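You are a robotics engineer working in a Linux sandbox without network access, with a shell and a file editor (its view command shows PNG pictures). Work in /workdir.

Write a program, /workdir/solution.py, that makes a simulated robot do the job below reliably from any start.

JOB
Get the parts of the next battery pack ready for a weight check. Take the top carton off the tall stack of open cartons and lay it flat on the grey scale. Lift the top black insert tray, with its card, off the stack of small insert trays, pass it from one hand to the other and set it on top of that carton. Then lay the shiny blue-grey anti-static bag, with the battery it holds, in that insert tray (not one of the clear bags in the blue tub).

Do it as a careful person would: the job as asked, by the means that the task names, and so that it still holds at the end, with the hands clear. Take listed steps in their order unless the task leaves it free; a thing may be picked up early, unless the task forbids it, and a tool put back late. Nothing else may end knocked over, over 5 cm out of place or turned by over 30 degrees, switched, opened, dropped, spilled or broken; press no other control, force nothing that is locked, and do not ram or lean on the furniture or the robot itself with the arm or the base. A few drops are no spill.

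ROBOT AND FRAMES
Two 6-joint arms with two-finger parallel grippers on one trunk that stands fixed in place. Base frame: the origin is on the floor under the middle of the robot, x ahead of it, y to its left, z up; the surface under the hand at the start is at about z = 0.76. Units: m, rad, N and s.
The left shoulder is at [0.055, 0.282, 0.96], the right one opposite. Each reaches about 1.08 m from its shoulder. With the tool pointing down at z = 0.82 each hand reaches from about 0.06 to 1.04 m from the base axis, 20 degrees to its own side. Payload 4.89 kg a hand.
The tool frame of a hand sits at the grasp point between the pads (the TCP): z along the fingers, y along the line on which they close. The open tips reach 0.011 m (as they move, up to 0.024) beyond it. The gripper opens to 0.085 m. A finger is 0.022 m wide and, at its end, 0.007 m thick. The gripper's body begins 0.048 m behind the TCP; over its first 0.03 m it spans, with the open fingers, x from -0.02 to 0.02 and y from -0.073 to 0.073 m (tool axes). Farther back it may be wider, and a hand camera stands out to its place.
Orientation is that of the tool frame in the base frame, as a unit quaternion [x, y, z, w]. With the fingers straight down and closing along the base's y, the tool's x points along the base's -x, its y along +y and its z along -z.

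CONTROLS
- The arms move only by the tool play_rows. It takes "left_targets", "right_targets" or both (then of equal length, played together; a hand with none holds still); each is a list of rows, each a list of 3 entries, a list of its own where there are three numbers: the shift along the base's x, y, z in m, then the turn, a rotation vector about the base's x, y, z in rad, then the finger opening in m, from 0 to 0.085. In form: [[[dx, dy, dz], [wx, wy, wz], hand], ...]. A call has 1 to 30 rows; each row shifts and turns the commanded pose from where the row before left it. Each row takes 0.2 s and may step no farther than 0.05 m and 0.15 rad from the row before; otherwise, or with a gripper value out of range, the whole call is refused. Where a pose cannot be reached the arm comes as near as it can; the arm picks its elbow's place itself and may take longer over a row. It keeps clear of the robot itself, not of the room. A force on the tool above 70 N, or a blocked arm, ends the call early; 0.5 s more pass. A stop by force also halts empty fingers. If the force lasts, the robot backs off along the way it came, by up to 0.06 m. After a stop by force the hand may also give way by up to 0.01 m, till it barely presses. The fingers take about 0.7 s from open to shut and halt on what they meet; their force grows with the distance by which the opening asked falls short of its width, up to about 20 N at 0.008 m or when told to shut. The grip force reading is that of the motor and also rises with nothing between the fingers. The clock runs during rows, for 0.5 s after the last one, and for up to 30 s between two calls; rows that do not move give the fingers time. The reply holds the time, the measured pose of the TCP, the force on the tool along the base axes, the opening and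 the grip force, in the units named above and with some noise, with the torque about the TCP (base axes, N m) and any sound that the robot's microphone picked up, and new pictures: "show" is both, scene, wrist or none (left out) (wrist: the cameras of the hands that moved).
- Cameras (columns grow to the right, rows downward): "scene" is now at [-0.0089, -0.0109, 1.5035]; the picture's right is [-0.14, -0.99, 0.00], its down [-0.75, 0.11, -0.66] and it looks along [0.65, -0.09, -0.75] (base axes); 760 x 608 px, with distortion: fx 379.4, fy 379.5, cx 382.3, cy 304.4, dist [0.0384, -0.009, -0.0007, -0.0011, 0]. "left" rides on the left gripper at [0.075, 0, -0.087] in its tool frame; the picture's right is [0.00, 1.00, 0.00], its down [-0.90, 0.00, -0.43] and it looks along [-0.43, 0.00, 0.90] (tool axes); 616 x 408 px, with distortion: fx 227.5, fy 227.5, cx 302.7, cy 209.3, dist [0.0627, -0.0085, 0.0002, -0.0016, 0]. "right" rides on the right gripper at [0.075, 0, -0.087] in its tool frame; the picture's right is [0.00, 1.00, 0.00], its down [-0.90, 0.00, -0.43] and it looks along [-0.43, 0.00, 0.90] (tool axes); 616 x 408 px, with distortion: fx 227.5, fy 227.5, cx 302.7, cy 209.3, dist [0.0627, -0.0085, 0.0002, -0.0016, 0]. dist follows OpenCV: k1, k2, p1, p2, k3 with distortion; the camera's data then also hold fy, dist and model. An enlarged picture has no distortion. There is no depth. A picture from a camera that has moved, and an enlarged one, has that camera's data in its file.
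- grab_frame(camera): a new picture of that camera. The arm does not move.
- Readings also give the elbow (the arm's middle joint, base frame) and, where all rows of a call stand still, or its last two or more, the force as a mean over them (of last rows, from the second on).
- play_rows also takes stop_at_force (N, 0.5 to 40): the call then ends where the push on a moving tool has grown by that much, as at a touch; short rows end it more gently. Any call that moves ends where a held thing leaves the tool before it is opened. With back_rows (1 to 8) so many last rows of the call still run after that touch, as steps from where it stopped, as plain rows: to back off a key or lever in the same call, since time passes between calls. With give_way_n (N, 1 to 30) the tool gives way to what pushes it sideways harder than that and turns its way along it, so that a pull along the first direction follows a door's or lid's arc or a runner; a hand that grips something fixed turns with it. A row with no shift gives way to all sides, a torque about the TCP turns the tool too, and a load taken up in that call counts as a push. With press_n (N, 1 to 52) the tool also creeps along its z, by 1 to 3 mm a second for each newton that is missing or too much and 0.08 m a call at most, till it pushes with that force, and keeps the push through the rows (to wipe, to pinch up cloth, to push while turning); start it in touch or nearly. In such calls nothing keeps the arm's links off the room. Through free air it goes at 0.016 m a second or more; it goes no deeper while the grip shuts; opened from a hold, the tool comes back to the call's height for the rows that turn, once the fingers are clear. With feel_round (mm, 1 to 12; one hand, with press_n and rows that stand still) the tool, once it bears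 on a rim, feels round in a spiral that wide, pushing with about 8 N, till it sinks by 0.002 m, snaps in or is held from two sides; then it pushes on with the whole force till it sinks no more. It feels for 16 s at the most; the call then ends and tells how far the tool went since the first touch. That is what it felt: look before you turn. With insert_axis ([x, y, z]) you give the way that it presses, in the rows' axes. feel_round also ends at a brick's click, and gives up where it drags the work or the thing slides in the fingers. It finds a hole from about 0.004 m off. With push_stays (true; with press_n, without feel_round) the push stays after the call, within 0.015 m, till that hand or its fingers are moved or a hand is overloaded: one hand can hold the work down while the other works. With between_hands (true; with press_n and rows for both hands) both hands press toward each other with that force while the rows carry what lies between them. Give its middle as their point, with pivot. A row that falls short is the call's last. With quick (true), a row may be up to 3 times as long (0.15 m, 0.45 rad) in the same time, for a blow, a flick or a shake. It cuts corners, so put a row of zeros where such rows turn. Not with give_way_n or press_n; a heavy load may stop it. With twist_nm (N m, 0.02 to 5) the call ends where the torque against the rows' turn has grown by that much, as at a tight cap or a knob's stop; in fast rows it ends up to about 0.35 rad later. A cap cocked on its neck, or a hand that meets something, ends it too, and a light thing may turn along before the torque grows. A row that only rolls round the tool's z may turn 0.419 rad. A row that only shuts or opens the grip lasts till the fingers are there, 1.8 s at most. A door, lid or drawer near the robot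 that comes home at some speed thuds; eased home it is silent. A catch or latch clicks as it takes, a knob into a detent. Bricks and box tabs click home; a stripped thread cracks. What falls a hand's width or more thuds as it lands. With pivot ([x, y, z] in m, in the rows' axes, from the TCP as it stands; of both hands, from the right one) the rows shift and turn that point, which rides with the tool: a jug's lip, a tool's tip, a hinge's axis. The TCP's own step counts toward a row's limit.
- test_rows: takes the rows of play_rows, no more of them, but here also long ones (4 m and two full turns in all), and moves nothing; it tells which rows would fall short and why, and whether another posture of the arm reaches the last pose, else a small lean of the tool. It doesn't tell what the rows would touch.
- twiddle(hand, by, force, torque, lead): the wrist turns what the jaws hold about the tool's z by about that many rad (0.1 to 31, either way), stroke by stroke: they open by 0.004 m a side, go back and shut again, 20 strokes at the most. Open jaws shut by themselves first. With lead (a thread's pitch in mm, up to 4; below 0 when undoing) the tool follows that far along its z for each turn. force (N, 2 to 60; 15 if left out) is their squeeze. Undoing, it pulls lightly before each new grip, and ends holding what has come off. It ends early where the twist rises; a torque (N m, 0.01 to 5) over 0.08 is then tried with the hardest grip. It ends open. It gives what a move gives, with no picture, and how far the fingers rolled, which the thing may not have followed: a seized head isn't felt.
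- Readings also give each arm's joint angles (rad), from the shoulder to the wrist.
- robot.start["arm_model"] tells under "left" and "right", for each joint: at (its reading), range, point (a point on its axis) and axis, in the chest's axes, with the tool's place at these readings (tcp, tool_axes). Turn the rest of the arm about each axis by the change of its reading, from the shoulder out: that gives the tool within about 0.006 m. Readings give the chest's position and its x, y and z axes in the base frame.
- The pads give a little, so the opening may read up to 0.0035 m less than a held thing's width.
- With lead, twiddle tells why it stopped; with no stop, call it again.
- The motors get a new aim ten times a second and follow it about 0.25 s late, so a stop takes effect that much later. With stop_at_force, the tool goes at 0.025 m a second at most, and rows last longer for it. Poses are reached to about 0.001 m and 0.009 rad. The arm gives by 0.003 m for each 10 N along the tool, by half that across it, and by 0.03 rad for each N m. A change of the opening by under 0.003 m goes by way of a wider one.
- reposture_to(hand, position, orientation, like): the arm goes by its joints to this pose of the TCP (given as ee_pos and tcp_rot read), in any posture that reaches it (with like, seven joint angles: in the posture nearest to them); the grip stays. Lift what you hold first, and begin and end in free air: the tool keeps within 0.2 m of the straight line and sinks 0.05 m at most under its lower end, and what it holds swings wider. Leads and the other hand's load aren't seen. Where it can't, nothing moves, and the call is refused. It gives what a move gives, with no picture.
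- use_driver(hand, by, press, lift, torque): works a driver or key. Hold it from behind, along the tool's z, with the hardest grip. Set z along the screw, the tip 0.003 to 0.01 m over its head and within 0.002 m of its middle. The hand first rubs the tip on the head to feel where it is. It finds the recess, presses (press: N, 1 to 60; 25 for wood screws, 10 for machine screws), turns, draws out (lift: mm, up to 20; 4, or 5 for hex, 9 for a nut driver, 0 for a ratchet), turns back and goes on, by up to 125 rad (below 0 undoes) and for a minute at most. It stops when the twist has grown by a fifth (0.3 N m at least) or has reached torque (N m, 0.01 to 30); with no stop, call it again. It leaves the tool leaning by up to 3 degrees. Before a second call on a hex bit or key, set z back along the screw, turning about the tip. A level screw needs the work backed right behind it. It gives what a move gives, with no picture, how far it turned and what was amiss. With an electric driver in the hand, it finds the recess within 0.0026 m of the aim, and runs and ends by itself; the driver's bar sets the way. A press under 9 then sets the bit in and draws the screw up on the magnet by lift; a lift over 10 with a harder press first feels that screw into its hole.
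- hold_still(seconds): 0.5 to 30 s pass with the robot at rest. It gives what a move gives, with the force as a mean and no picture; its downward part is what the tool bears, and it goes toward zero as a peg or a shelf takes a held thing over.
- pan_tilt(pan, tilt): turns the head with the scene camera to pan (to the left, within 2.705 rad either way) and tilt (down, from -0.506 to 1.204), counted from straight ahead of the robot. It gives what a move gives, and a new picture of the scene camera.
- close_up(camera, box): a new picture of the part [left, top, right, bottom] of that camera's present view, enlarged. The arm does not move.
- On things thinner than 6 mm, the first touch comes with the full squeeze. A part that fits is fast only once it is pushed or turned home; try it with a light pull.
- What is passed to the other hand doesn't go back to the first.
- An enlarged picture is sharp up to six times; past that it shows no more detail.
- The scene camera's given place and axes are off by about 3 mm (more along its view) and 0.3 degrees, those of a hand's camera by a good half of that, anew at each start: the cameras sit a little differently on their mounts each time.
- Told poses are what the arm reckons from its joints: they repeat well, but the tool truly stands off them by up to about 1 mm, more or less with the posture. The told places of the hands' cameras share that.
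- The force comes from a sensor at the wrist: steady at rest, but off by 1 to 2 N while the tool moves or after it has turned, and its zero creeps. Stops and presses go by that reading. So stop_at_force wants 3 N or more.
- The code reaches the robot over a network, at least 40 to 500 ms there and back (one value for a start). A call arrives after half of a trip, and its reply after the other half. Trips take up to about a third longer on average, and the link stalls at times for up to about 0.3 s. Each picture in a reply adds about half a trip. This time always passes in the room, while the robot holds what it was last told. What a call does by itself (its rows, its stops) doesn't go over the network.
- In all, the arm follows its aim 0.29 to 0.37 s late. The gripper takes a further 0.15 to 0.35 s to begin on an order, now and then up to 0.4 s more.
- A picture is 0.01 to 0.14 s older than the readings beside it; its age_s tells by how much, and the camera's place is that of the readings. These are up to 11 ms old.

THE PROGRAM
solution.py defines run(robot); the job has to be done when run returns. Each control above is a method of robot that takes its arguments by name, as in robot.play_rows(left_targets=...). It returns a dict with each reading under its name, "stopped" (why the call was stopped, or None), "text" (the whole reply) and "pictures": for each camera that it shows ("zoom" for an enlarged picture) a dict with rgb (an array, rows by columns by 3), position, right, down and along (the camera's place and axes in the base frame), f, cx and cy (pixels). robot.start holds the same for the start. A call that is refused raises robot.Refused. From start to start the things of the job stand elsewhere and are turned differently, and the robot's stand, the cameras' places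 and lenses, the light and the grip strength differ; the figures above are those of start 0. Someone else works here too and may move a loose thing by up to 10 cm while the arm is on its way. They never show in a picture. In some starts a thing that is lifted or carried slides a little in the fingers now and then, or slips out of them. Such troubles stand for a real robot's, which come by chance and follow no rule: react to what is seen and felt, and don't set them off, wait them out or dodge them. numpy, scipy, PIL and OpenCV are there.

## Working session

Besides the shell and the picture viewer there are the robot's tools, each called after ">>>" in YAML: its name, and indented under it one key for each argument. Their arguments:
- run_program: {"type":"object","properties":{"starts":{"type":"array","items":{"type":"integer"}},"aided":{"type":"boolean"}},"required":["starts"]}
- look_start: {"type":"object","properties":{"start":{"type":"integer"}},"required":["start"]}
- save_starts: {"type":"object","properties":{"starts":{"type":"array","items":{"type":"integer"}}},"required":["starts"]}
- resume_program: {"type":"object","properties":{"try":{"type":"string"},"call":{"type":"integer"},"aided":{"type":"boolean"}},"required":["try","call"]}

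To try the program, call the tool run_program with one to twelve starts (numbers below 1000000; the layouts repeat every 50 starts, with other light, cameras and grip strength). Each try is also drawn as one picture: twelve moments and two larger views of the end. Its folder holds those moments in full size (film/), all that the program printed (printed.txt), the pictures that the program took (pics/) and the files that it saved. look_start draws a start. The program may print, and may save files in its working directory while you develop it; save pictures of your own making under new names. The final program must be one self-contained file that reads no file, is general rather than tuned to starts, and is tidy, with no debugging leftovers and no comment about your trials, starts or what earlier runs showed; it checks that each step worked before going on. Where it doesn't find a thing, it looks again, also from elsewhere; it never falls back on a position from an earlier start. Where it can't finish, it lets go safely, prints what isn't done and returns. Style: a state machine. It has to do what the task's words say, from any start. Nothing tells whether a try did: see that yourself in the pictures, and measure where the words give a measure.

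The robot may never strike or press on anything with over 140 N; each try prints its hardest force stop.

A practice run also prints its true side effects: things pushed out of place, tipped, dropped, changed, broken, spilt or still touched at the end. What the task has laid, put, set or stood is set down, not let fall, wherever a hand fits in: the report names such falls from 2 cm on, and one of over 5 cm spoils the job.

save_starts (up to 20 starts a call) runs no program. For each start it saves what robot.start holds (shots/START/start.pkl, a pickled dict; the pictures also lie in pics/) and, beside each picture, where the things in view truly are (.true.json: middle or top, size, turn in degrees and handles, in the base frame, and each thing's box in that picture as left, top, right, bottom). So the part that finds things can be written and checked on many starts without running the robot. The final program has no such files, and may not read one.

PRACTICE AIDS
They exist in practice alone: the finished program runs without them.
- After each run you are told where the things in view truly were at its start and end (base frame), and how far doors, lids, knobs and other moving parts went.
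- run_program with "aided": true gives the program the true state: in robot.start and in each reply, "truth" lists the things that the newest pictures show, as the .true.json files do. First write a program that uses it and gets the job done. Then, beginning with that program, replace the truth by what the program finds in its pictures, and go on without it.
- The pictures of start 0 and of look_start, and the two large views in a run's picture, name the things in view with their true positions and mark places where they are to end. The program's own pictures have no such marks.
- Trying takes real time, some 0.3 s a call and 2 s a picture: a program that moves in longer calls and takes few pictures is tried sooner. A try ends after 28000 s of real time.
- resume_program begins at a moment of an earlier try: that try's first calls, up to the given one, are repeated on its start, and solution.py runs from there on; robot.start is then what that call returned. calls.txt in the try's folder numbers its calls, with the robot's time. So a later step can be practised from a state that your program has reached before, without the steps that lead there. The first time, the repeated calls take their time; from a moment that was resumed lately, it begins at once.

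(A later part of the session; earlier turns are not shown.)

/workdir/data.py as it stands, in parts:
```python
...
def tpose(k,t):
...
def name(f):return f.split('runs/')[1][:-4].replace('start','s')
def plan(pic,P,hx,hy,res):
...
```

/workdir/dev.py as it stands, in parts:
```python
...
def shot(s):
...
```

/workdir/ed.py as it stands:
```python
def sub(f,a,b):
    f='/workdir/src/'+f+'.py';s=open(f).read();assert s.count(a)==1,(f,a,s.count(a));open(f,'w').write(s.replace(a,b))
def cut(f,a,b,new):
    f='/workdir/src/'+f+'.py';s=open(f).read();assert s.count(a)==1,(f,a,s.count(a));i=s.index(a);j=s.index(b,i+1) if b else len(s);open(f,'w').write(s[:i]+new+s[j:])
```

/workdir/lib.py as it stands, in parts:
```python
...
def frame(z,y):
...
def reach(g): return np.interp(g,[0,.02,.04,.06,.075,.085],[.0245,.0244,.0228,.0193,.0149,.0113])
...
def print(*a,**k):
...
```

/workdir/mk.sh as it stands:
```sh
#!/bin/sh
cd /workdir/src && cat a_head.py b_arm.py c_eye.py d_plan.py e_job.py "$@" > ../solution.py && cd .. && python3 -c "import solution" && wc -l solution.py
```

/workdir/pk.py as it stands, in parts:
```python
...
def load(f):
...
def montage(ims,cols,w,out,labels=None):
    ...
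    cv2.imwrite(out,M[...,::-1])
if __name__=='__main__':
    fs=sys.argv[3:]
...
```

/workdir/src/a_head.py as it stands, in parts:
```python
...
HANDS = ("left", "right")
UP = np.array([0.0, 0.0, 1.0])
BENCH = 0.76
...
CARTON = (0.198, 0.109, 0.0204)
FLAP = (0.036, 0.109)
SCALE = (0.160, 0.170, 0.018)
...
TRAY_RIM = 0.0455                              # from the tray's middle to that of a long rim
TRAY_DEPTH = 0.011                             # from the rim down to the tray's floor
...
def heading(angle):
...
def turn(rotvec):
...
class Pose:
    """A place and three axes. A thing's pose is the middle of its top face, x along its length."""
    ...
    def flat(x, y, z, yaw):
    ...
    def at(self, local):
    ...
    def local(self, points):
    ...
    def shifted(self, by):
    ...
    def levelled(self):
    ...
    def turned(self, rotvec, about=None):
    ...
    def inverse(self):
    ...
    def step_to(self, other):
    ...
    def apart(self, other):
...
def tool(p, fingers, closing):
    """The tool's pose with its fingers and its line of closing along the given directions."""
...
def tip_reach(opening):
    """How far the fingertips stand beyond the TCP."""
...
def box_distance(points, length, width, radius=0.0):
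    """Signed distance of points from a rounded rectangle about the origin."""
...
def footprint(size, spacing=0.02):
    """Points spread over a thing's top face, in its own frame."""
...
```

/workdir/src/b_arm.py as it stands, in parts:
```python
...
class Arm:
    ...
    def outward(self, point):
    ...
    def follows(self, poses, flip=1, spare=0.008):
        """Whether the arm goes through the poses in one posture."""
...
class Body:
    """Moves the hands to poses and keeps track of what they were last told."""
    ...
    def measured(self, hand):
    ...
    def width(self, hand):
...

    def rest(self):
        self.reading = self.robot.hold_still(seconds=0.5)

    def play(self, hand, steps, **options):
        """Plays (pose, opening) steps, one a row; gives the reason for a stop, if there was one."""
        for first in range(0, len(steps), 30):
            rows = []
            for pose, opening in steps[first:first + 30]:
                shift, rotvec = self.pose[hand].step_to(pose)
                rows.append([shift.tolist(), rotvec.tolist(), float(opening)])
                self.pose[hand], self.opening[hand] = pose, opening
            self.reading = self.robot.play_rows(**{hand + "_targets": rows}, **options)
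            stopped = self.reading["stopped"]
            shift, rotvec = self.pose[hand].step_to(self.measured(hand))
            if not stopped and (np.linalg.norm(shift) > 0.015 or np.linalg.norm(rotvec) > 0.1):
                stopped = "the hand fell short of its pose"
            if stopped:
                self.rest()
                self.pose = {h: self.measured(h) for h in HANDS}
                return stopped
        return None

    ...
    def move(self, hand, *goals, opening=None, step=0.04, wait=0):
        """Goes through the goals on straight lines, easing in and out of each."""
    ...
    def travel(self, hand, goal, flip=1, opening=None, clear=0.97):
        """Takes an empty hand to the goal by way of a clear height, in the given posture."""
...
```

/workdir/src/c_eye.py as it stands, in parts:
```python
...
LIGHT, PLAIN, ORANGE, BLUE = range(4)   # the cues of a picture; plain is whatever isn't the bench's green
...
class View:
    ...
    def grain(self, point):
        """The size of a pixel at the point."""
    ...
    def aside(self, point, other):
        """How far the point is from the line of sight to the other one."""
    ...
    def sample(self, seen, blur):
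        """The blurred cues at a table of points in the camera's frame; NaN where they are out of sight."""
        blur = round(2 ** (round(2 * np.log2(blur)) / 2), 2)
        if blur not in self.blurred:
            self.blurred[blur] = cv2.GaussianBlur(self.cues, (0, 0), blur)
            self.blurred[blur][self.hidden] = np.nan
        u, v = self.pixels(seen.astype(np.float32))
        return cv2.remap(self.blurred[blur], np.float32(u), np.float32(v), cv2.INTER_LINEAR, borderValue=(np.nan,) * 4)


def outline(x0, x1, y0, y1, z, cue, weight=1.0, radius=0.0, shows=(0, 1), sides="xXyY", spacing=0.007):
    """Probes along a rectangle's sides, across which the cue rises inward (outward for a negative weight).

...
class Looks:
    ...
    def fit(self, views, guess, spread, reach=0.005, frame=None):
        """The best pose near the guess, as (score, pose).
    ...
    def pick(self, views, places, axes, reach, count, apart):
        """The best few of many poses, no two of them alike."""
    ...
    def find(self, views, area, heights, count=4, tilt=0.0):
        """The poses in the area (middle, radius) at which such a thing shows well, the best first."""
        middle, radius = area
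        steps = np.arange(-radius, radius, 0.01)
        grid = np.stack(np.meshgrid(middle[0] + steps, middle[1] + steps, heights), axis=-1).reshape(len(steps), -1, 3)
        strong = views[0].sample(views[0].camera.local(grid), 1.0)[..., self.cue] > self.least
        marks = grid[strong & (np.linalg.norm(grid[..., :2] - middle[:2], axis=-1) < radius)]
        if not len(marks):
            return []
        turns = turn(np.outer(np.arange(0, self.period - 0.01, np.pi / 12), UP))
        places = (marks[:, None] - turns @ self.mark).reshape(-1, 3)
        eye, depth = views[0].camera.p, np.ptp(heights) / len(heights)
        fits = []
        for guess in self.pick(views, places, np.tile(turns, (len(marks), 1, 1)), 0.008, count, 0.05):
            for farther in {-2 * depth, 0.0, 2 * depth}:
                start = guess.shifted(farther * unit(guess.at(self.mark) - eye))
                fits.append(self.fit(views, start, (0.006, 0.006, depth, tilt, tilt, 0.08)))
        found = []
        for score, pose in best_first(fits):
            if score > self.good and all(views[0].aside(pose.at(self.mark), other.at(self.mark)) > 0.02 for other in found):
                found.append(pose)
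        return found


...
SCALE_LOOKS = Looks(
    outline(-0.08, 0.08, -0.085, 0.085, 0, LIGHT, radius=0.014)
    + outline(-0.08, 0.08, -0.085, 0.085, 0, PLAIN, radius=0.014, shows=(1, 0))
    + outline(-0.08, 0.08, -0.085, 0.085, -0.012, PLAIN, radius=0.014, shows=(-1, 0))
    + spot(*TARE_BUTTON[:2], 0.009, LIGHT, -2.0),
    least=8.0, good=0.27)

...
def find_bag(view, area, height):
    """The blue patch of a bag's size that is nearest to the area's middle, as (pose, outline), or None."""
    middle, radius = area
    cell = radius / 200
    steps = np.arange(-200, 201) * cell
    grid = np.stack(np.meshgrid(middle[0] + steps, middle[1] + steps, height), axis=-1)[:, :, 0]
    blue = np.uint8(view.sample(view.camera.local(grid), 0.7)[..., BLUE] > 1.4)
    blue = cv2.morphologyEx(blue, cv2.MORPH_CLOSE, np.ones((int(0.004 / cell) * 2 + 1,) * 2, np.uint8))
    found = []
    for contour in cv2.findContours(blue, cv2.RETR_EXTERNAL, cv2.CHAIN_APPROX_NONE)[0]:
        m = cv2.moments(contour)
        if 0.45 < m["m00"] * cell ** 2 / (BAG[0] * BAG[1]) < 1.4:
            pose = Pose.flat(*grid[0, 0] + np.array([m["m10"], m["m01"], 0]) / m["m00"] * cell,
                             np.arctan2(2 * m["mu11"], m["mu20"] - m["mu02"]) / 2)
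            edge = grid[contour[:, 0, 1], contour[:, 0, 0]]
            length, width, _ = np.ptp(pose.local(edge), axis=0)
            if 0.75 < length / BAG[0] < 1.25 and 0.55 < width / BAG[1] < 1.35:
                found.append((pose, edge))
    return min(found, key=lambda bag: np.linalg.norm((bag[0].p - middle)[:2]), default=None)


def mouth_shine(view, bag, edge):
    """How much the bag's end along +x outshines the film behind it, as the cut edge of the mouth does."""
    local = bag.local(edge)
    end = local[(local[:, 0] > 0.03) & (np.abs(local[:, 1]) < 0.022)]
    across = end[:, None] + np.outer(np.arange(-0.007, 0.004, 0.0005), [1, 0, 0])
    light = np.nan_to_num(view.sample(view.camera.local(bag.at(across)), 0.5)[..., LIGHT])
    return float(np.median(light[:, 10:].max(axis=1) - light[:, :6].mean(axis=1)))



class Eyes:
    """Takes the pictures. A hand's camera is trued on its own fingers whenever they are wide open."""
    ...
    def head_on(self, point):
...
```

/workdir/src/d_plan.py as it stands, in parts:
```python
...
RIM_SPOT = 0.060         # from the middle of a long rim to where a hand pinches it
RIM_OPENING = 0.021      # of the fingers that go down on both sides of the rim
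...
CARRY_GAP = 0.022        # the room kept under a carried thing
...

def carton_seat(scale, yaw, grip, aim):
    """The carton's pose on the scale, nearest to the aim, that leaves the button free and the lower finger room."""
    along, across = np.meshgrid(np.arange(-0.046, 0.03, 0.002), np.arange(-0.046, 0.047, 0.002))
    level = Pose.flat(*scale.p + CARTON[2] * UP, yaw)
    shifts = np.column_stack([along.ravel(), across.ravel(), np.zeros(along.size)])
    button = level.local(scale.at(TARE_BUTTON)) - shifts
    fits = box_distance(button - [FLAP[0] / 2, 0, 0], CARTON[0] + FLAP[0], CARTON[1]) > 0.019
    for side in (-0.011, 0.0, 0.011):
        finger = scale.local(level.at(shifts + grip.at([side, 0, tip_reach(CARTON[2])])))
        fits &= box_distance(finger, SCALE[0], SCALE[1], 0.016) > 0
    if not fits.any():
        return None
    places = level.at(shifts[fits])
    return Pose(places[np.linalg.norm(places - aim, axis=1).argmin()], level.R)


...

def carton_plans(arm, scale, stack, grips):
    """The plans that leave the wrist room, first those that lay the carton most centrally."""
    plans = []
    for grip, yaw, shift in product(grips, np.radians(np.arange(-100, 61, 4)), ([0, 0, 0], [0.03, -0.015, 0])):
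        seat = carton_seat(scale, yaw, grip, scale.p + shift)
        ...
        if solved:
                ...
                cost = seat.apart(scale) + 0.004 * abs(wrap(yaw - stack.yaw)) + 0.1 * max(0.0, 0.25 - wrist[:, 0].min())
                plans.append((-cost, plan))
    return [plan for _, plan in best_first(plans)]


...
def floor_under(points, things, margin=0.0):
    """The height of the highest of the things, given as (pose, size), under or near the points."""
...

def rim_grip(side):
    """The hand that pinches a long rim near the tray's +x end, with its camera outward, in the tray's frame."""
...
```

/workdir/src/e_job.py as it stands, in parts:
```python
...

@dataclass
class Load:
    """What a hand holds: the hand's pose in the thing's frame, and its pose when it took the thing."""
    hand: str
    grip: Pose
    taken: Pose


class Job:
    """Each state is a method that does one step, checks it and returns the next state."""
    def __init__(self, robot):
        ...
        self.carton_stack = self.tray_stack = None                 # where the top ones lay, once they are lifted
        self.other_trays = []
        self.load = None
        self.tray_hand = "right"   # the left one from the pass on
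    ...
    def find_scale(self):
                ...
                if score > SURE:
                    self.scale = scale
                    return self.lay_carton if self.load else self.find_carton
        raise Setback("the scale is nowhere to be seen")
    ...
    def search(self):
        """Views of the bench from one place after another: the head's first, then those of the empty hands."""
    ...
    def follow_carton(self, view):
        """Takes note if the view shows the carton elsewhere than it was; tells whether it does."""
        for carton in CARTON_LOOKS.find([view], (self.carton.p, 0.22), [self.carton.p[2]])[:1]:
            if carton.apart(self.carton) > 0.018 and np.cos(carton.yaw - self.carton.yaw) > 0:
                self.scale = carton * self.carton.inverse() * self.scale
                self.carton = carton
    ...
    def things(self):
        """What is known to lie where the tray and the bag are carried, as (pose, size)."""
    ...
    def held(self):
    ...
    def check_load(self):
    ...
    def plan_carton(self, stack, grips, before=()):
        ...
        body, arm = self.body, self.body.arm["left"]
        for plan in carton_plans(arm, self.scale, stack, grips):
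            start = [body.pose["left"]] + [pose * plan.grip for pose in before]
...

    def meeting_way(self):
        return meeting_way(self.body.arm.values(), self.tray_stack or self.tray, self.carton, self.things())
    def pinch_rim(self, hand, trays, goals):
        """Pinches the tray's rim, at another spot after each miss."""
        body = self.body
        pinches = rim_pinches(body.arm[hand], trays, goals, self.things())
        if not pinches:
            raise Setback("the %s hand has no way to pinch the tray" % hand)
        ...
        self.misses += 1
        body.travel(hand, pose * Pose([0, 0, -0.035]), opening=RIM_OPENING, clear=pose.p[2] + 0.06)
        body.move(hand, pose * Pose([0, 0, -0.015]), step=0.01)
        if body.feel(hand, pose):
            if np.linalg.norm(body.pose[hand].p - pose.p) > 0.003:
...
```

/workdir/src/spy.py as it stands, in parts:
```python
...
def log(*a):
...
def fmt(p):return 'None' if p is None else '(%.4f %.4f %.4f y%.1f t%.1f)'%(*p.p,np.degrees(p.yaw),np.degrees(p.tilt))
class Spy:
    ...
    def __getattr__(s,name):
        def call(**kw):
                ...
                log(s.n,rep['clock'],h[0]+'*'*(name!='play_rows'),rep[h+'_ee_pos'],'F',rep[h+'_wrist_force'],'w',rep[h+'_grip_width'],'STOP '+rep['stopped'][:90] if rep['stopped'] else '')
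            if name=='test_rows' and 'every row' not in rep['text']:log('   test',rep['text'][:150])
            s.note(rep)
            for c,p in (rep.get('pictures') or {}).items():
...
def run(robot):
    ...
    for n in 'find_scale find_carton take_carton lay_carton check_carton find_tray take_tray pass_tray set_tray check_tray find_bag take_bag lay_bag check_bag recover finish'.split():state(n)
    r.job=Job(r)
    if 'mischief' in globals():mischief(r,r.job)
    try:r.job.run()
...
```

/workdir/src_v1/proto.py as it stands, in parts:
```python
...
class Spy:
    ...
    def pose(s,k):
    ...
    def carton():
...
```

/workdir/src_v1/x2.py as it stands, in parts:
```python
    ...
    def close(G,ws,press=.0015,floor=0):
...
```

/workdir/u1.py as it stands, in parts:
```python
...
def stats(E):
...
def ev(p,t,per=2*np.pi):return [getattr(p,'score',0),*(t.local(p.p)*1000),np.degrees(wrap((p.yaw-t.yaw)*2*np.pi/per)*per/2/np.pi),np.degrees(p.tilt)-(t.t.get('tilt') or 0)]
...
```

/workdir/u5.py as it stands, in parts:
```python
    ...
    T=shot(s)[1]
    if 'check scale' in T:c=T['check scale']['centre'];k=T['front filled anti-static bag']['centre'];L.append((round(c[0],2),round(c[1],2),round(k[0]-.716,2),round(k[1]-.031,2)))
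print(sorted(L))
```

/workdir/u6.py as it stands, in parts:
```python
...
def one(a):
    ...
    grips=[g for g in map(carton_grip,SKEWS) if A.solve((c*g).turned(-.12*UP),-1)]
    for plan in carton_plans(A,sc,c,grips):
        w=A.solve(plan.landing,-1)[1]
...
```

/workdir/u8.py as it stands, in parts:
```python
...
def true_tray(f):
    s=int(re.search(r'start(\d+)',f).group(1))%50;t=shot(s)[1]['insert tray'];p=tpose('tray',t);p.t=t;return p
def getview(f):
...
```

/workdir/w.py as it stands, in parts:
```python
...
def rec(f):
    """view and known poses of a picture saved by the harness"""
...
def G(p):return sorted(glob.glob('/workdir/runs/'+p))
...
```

```bash
cd /workdir && python3 - <<'E'
from ed import *
sub('c_eye','''        marks = grid[strong & (np.linalg.norm(grid[..., :2] - middle[:2], axis=-1) < radius)]
        if not len(marks):
            return []
        turns = turn(np.outer(np.arange(0, self.period - 0.01, np.pi / 12), UP))
        places = (marks[:, None] - turns @ self.mark).reshape(-1, 3)
        eye, depth = views[0].camera.p, np.ptp(heights) / len(heights)
        fits = []
        for guess in self.pick(views, places, np.tile(turns, (len(marks), 1, 1)), 0.008, count, 0.05):
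''','''        marks = grid[strong & (np.linalg.norm(grid[..., :2] - middle[:2], axis=-1) < radius)]
        if not len(marks):
            return []
        turns = turn(np.outer(np.arange(0, self.period - 0.01, np.pi / 12), UP))
        places = (marks[:, None] - turns @ self.mark).reshape(-1, 3)
        eye, depth = views[0].camera.p, np.ptp(heights) / len(heights)
        fits = []
        for guess in self.pick(views, places, np.tile(turns, (len(marks), 1, 1)), 0.008, count, 0.05):
''')
sub('c_eye','''        strong = views[0].sample(views[0].camera.local(grid), 1.0)[..., self.cue] > self.least
''','''        strong = views[0].cues_at(grid)[..., self.cue] > self.least
''')
sub('c_eye','''            if score > self.good and all(views[0].aside(pose.at(self.mark), other.at(self.mark)) > 0.02 for other in found):
                found.append(pose)
''','''            green = views[0].cues_at([[pose.p]], 2.0)[0, 0, PLAIN] < 1.0
            new = all(views[0].aside(pose.at(self.mark), other.at(self.mark)) > 0.02 for other in found)
            if score > self.good and new and not green:
                found.append(pose)
''')
sub('c_eye','''borderValue=(np.nan,) * 4)
''','''borderValue=(np.nan,) * 4)

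    def cues_at(self, points, blur=1.0):
        return self.sample(self.camera.local(points), blur)
''')
sub('c_eye','view.sample(view.camera.local(grid), 0.7)','view.cues_at(grid, 0.7)')
sub('c_eye','view.sample(view.camera.local(bag.at(across)), 0.5)','view.cues_at(bag.at(across), 0.5)')
sub('c_eye','    least=8.0, good=0.27)','    cue=PLAIN, least=2.0, good=0.27)')
sub('c_eye','''def mouth_shine(view''','''def clutter_round(view, scale):
    """The places round the scale where something stands that is neither green mat nor white paper."""
    steps = np.arange(-0.21, 0.21, 0.01)
    grid = np.stack(np.meshgrid(steps, steps, 0.0), axis=-1)[:, :, 0]
    cues = view.cues_at(scale.at(grid), 0.003 / view.grain(scale.p))
    return scale.at(grid[(cues[..., PLAIN] > 2.0) & (cues[..., LIGHT] < 10.0) & (box_distance(grid, *SCALE[:2]) > 0.02)])


def mouth_shine(view''')
sub('c_eye','''axis=1)))



class Eyes''','''axis=1)))


class Eyes''')
sub('d_plan','''def carton_plans(arm, scale, stack, grips):
    """The plans that leave the wrist room, first those that lay the carton most centrally."""''','''def carton_plans(arm, scale, clutter, stack, grips):
    """The plans that leave the wrist room, first those that lay the carton most centrally and clear of the clutter."""''')
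sub('d_plan','''                plans.append((-cost, plan))
''','''                plans.append((-cost - 0.003 * (carton_distance(seat.local(clutter)) < 0.02).sum(), plan))
''')
sub('d_plan','''    fits = box_distance(button - [FLAP[0] / 2, 0, 0], CARTON[0] + FLAP[0], CARTON[1]) > 0.019
''','''    fits = carton_distance(button) > 0.019
''')
sub('d_plan','''def carton_seat(''','''def carton_distance(points):
    """The distance of points in the carton's frame from the carton with its open flap."""
    return box_distance(points - [FLAP[0] / 2, 0, 0], CARTON[0] + FLAP[0], CARTON[1])


def carton_seat(''')
sub('e_job','carton_plans(arm, self.scale, stack, grips)','carton_plans(arm, self.scale, self.clutter, stack, grips)')
sub('e_job','''                    self.scale = scale
''','''                    self.scale, self.clutter = scale, clutter_round(close[0], scale)
''')
sub('e_job','''        self.other_trays = []
''','''        self.clutter = None                                        # places round the scale that are taken
        self.other_trays = []
''')
E
cat > u9.py <<'E'
from w import *
from pk import montage
from multiprocessing import Pool
def true(f,n,k):
    s=int(re.search(r'start(\d+)',f).group(1))%50;t=shot(s)[1][n];p=tpose(k,t);p.t=t;return p
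def a(f):
    d,v,K=rec(f);t0=time.time();r=SCALE_LOOKS.find([v],(np.array([.55,0,.76]),.8),[.778],8)
    return ev(r[0],true(f,'check scale','scale'),np.pi/2)[:5]+[r[1].score if r[1:] else 0,time.time()-t0]
def b(f):
    d,v,K=rec(f);r=SCALE_LOOKS.find([v],(K['scale'].p,.15),[.778])
    return ev(r[0],true(f,'check scale','scale'),np.pi/2)[:5] if r else print('none',f)
if __name__=='__main__':
    with Pool(2) as P:
        stats(P.map(a,G('02[0-2]*/*_find_scale_scene.pkl')));stats([e for e in P.map(b,G('02[0-2]*/*_lay_carton_left.pkl')) if e])
    ims=[];fs=G('02[12]*/02_find_scale_zoom.pkl')
    for f in fs:
        d,v,K=rec(f);t=true(f,'check scale','scale');t=SCALE_LOOKS.fit([v],t,(.006,.006,0,0,0,.02))[1];c=clutter_round(v,t)
        im=plan(d['pic'],Pose.flat(*t.p,-np.pi/2),.22,.22,.002).copy()
        for p in c-t.p:cv2.circle(im,(int(110-p[1]/.002),int(110-p[0]/.002)),1,(255,0,0),-1)
        ims.append(im)
    montage(ims,5,221,'v/m.png',[name(f)[:7] for f in fs])
E
export OMP_NUM_THREADS=1; python3 u9.py
```

```text
   n 29 mean [ 0.67 -1.29 -1.24  0.   -0.14  0.38  2.76] 
        sd [0.02 3.   4.77 0.   0.5  0.01 0.22] 
       min [  0.63  -9.22 -12.5    0.    -1.22   0.36   2.25] 
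       max [0.71 4.51 9.69 0.   0.73 0.41 3.28]
   n 22 mean [ 0.51  0.22 -0.11  0.   -0.17] 
        sd [0.05 0.92 1.04 0.   0.52] 
       min [ 0.42 -1.99 -2.42  0.   -1.57] 
       max [0.59 2.15 1.57 0.   0.45]
```

View /workdir/v/m.png

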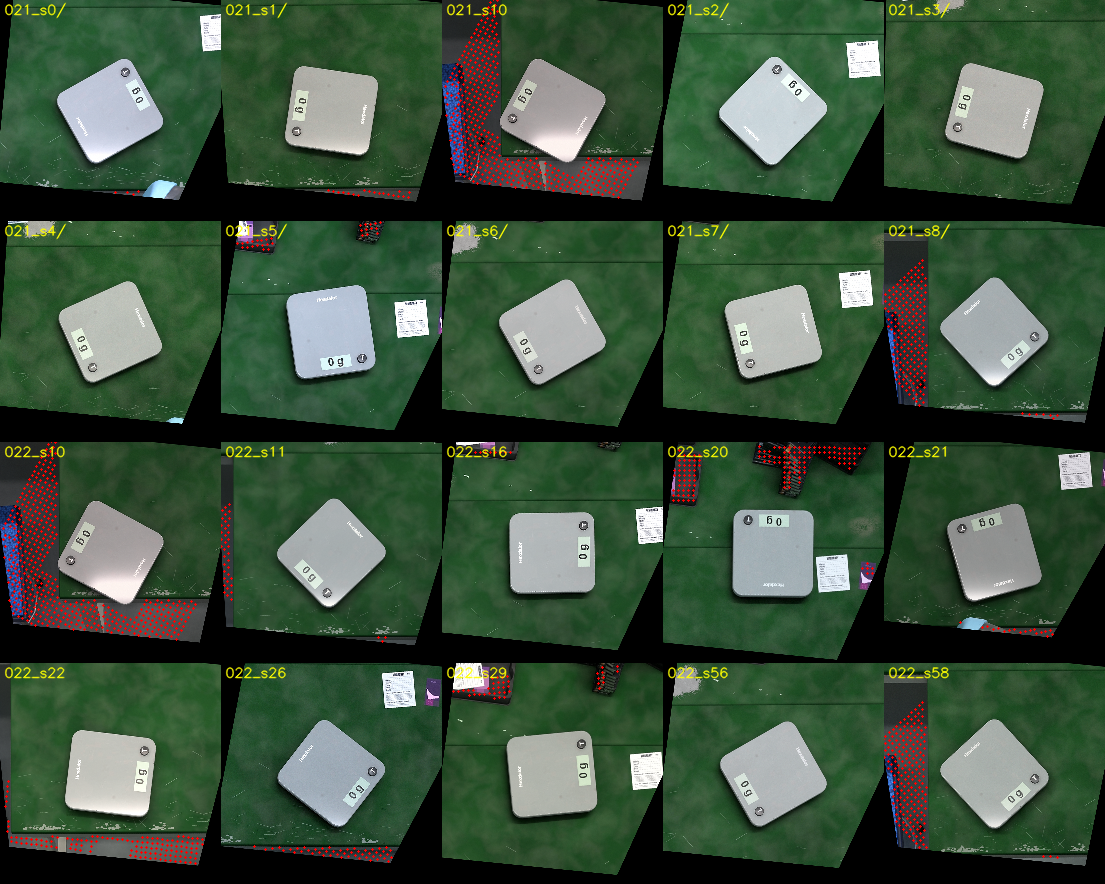

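```bash
cd /workdir && python3 - <<'E'
from ed import *
sub('d_plan','''                plans.append((-cost - 0.003 * (carton_distance(seat.local(clutter)) < 0.02).sum(), plan))
''','''                spots = seat.local(clutter)
                cost += 0.003 * np.count_nonzero((carton_distance(spots) < 0.02) & (spots[:, 0] > 0))
                plans.append((-cost, plan))
''')
cut('d_plan','def rim_grip(side):','def meeting_way','''def rim_grip(side, lean=0.0):
    """The hand that pinches a long rim near the tray's +x end, in the tray's frame.

    Its camera is outward, and it leans outward along the rim where that is needed for the reach.
    """
    tips = np.array([RIM_SPOT, side * TRAY_RIM, 0.0015 + 0.011 * lean - TRAY_DEPTH])
    return tool(tips + tip_reach(0.0) * UP, -UP, heading(-np.pi / 2)).turned([0, lean, 0], tips)


def rim_pinches(arm, trays, goals, things):
    """The pinches (hand, grip) with room for the fingers from which the tray gets to one of the goals.

    Those with the least lean come first, among them those on the nearer rim, in the order of the tray's given poses.
    """
    pinches = []
    for upright, lean, rim, tray in product((False, True), (0.0, 0.15, 0.3), (-1, 1), trays):
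        side = rim * np.copysign(1, tray.R[:, 1] @ arm.outward(tray.p))
        grip = rim_grip(side, lean)
        tips = tray.at(grip.at([0, 0, tip_reach(0.0)]))
        hand = (tray * grip).turned(upright * tray.step_to(tray.levelled())[1], tips)
        outer_finger = tray.at(footprint((0.022, 0.008)) + [RIM_SPOT, side * (TRAY_RIM + 0.014), 0])
        overshot = [(goal * grip).shifted(0.015 * arm.outward(goal.p) + CARRY_GAP * UP) for goal in goals]
        if floor_under(outer_finger, things, 0.003) < max(tips[2], BENCH + 0.001) and any(
                arm.follows([hand, hand.shifted(0.04 * UP), pose]) for pose in overshot):
            pinches.append((hand, grip))
    return pinches


''')
sub('b_arm','''    def rest(self):
        self.reading = self.robot.hold_still(seconds=0.5)
''','''    def rest(self):
        """Lets the arms settle, and takes note if a hand isn't where it was sent."""
        self.reading = self.robot.hold_still(seconds=0.5)
        for hand in HANDS:
            if self.astray(hand, 0.0025, 0.025):
                self.pose[hand] = self.measured(hand)

    def astray(self, hand, distance, angle):
        shift, rotvec = self.pose[hand].step_to(self.measured(hand))
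        return np.linalg.norm(shift) > distance or np.linalg.norm(rotvec) > angle
''')
sub('b_arm','''            shift, rotvec = self.pose[hand].step_to(self.measured(hand))
            if not stopped and (np.linalg.norm(shift) > 0.015 or np.linalg.norm(rotvec) > 0.1):
''','''            if not stopped and self.astray(hand, 0.015, 0.1):
''')
E
grep -n "misses\|rim_grip\|follow_carton" src/e_job.py
```

```text
42:        self.misses = 0            # pinches of the tray that have failed in a row
182:        self.follow_carton(self.eyes.head_on(self.carton.p))
186:        self.bring("left", (meeting.turned(np.pi * UP) * rim_grip(1)).shifted(meeting.R @ [-0.03, 0.03, 0.07]))
206:        self.follow_carton(self.eyes.head_on(self.carton.p))
210:        if self.follow_carton(self.eyes.latest[1]):
381:        guesses = held.both_ways(UP) + (hand * rim_grip(np.sign(load.grip.p[1])).inverse()).both_ways(UP)
387:    def follow_carton(self, view):
475:        pose, grip = pinches[self.misses % len(pinches)]
476:        self.misses += 1
484:        self.misses = 0
```

```bash
cd /workdir && python3 - <<'E'
from ed import *
sub('e_job','''        pinches = rim_pinches(body.arm[hand], trays, goals, self.things())
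''','''        pinches = rim_pinches(body.arm[hand], trays, goals, self.things())[:2]
''')
sub('e_job','pinches[self.misses % len(pinches)]','pinches[self.misses // 2 % len(pinches)]')
sub('e_job','''"""Pinches the tray's rim, at another spot after each miss."""''','''"""Pinches the tray's rim, at another spot after two misses."""''')
sub('e_job','''        body.travel(hand, pose * Pose([0, 0, -0.035]), opening=RIM_OPENING, clear=pose.p[2] + 0.06)
        body.move(hand, pose * Pose([0, 0, -0.015]), step=0.01)
''','''        body.travel(hand, pose * Pose([0, 0, -0.03]), opening=RIM_OPENING, clear=pose.p[2] + 0.06)
        body.rest()
''')
sub('e_job','''@dataclass
class Load:
    """What a hand holds: the hand's pose in the thing's frame, and its pose when it took the thing."""
    hand: str
    grip: Pose
    taken: Pose
''','''class Load:
    """What a hand holds."""

    def __init__(self, hand, grip, taken):
        self.hand = hand
        self.grip = self.first_grip = grip   # the hand's pose in the thing's frame
        self.taken = taken                   # the hand's pose with the thing on its support
''')
sub('e_job','(hand * rim_grip(np.sign(load.grip.p[1])).inverse())','(hand * load.first_grip.inverse())')
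sub('e_job','''        self.follow_carton(self.eyes.head_on(self.carton.p))
        front''','''        self.follow_carton(self.eyes.head_on(self.carton.p))
        front''')
sub('e_job','''            if carton.apart(self.carton) > 0.018 and np.cos(carton.yaw - self.carton.yaw) > 0:
''','''            if carton.apart(self.carton) > 0.006 + 0.025 * np.linalg.norm(carton.p - view.camera.p):
''')
sub('spy','''    r.job=Job(r)
''','''    _astray=Body.astray
    def astray(self,h,d,a):
        x=_astray(self,h,d,a)
        if x:log('   ASTRAY',h,*[np.round(v,4) for v in self.pose[h].step_to(self.measured(h))])
        return x
    Body.astray=astray
    r.job=Job(r)
''')
sub('spy','''            if name=='test_rows' and 'every row' not in rep['text']:log('   test',rep['text'][:150])
''','''            if name=='test_rows' and 'every row' not in rep['text']:log('   test',rep['text'][:100])
''')
E
sed -i 's/carton_plans(A,sc,c,grips)/carton_plans(A,sc,np.zeros((0,3)),c,grips)/' u6.py
grep -c "test left" runs/02[12]*/log.txt | grep -v ':0'; grep -h "test left" runs/02[12]*/log.txt | sed 's/.*(row [0-9]*: //; s/;.*//' | sort | uniq -c
```

```text
runs/021_start0/log.txt:5
runs/021_start10/log.txt:77
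runs/021_start4/log.txt:6
runs/021_start6/log.txt:8
runs/021_start7/log.txt:31
runs/021_start8/log.txt:1
runs/022_start10/log.txt:4
runs/022_start11/log.txt:4
runs/022_start56/log.txt:38
runs/022_start58/log.txt:10
     84 joint 6 at its end (1 is at the shoulder)
     82 the arm would meet the other arm
     18 the arm would meet the robot's body
```

```bash
cd /workdir && cat > mm.py <<'E'
"""python3 mm.py "{start: [(kind, state, nth, arg), ...]}"  -> src/mis.py"""
import sys
from dev import *
plan=eval(sys.argv[1]);tab=[(list(map(float,[*shot(s%50)[0]['left_ee_pos'],*shot(s%50)[0]['right_ee_pos']])),v) for s,v in plan.items()]
open('src/mis.py','w').write('''
def mischief(r,job):
    tab=%r
    key=np.array([*r.start['left_ee_pos'],*r.start['right_ee_pos']])
    todo=[list(t) for t in min(tab,key=lambda e:np.linalg.norm(e[0]-key))[1]];log('MISCHIEF',todo);print(todo)
    _sweep=Body.sweep
    def sweep(self,hand,poses,opening=None):
        for t in todo:
            if t[0]=='drop' and t[1]==r.tag and job.load and job.load.hand==hand and len(poses)>1:
                t[2]-=1
                if t[2]==0:
                    k=max(1,int(len(poses)*t[3]));_sweep(self,hand,poses[:k],opening);log('== DROP',fmt(job.held()))
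                    w=self.width(hand)+(t[4] if t[4:] else .016)
                    self.play(hand,[(self.pose[hand],w)]*5);self.play(hand,[(self.pose[hand],0.)]*3)
                    return _sweep(self,hand,poses[k:k+2],opening) or job.check_load() or _sweep(self,hand,poses[k+2:],opening)
        return _sweep(self,hand,poses,opening)
    Body.sweep=sweep
    for t in todo:
        if t[0]=='shift':
            def wrap_(t=t,f=getattr(Job,t[1])):
                def g(self):
                    if t[3]:
                        for n in t[2].split():setattr(self,n,getattr(self,n).shifted([*t[3],0]))
                        log('== SHIFT');t[3]=None
                    return f(self)
                g.__name__=t[1];setattr(Job,t[1],g)
            wrap_()
'''%tab)
K=np.array([t[0] for t in tab]);print('closest keys',min(np.linalg.norm(a-b) for i,a in enumerate(K) for b in K[:i]) if len(K)>1 else 0)
E
python3 mm.py "{20:[],0:[('drop','take_tray',1,1.0),('drop','take_bag',2,.6)],1:[('drop','pass_tray',1,.25),('drop','lay_bag',2,.5)],2:[('drop','pass_tray',1,.45),('drop','lay_bag',2,.85)],3:[('drop','pass_tray',1,.65),('drop','lay_bag',2,1.)],4:[('drop','set_tray',2,.5),('shift','take_bag','mouth',(.05,.06))],5:[('drop','set_tray',2,.85),('shift','take_carton','carton',(.05,.07))],7:[('shift','lay_carton','scale',(.05,.08)),('shift','set_tray','scale carton',(-.05,.06)),('shift','lay_bag','scale carton tray',(.06,.06))]}" && ./mk.sh spy.py mis.py
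```

```text
closest keys 0.04869425017391695
1493 solution.py
```

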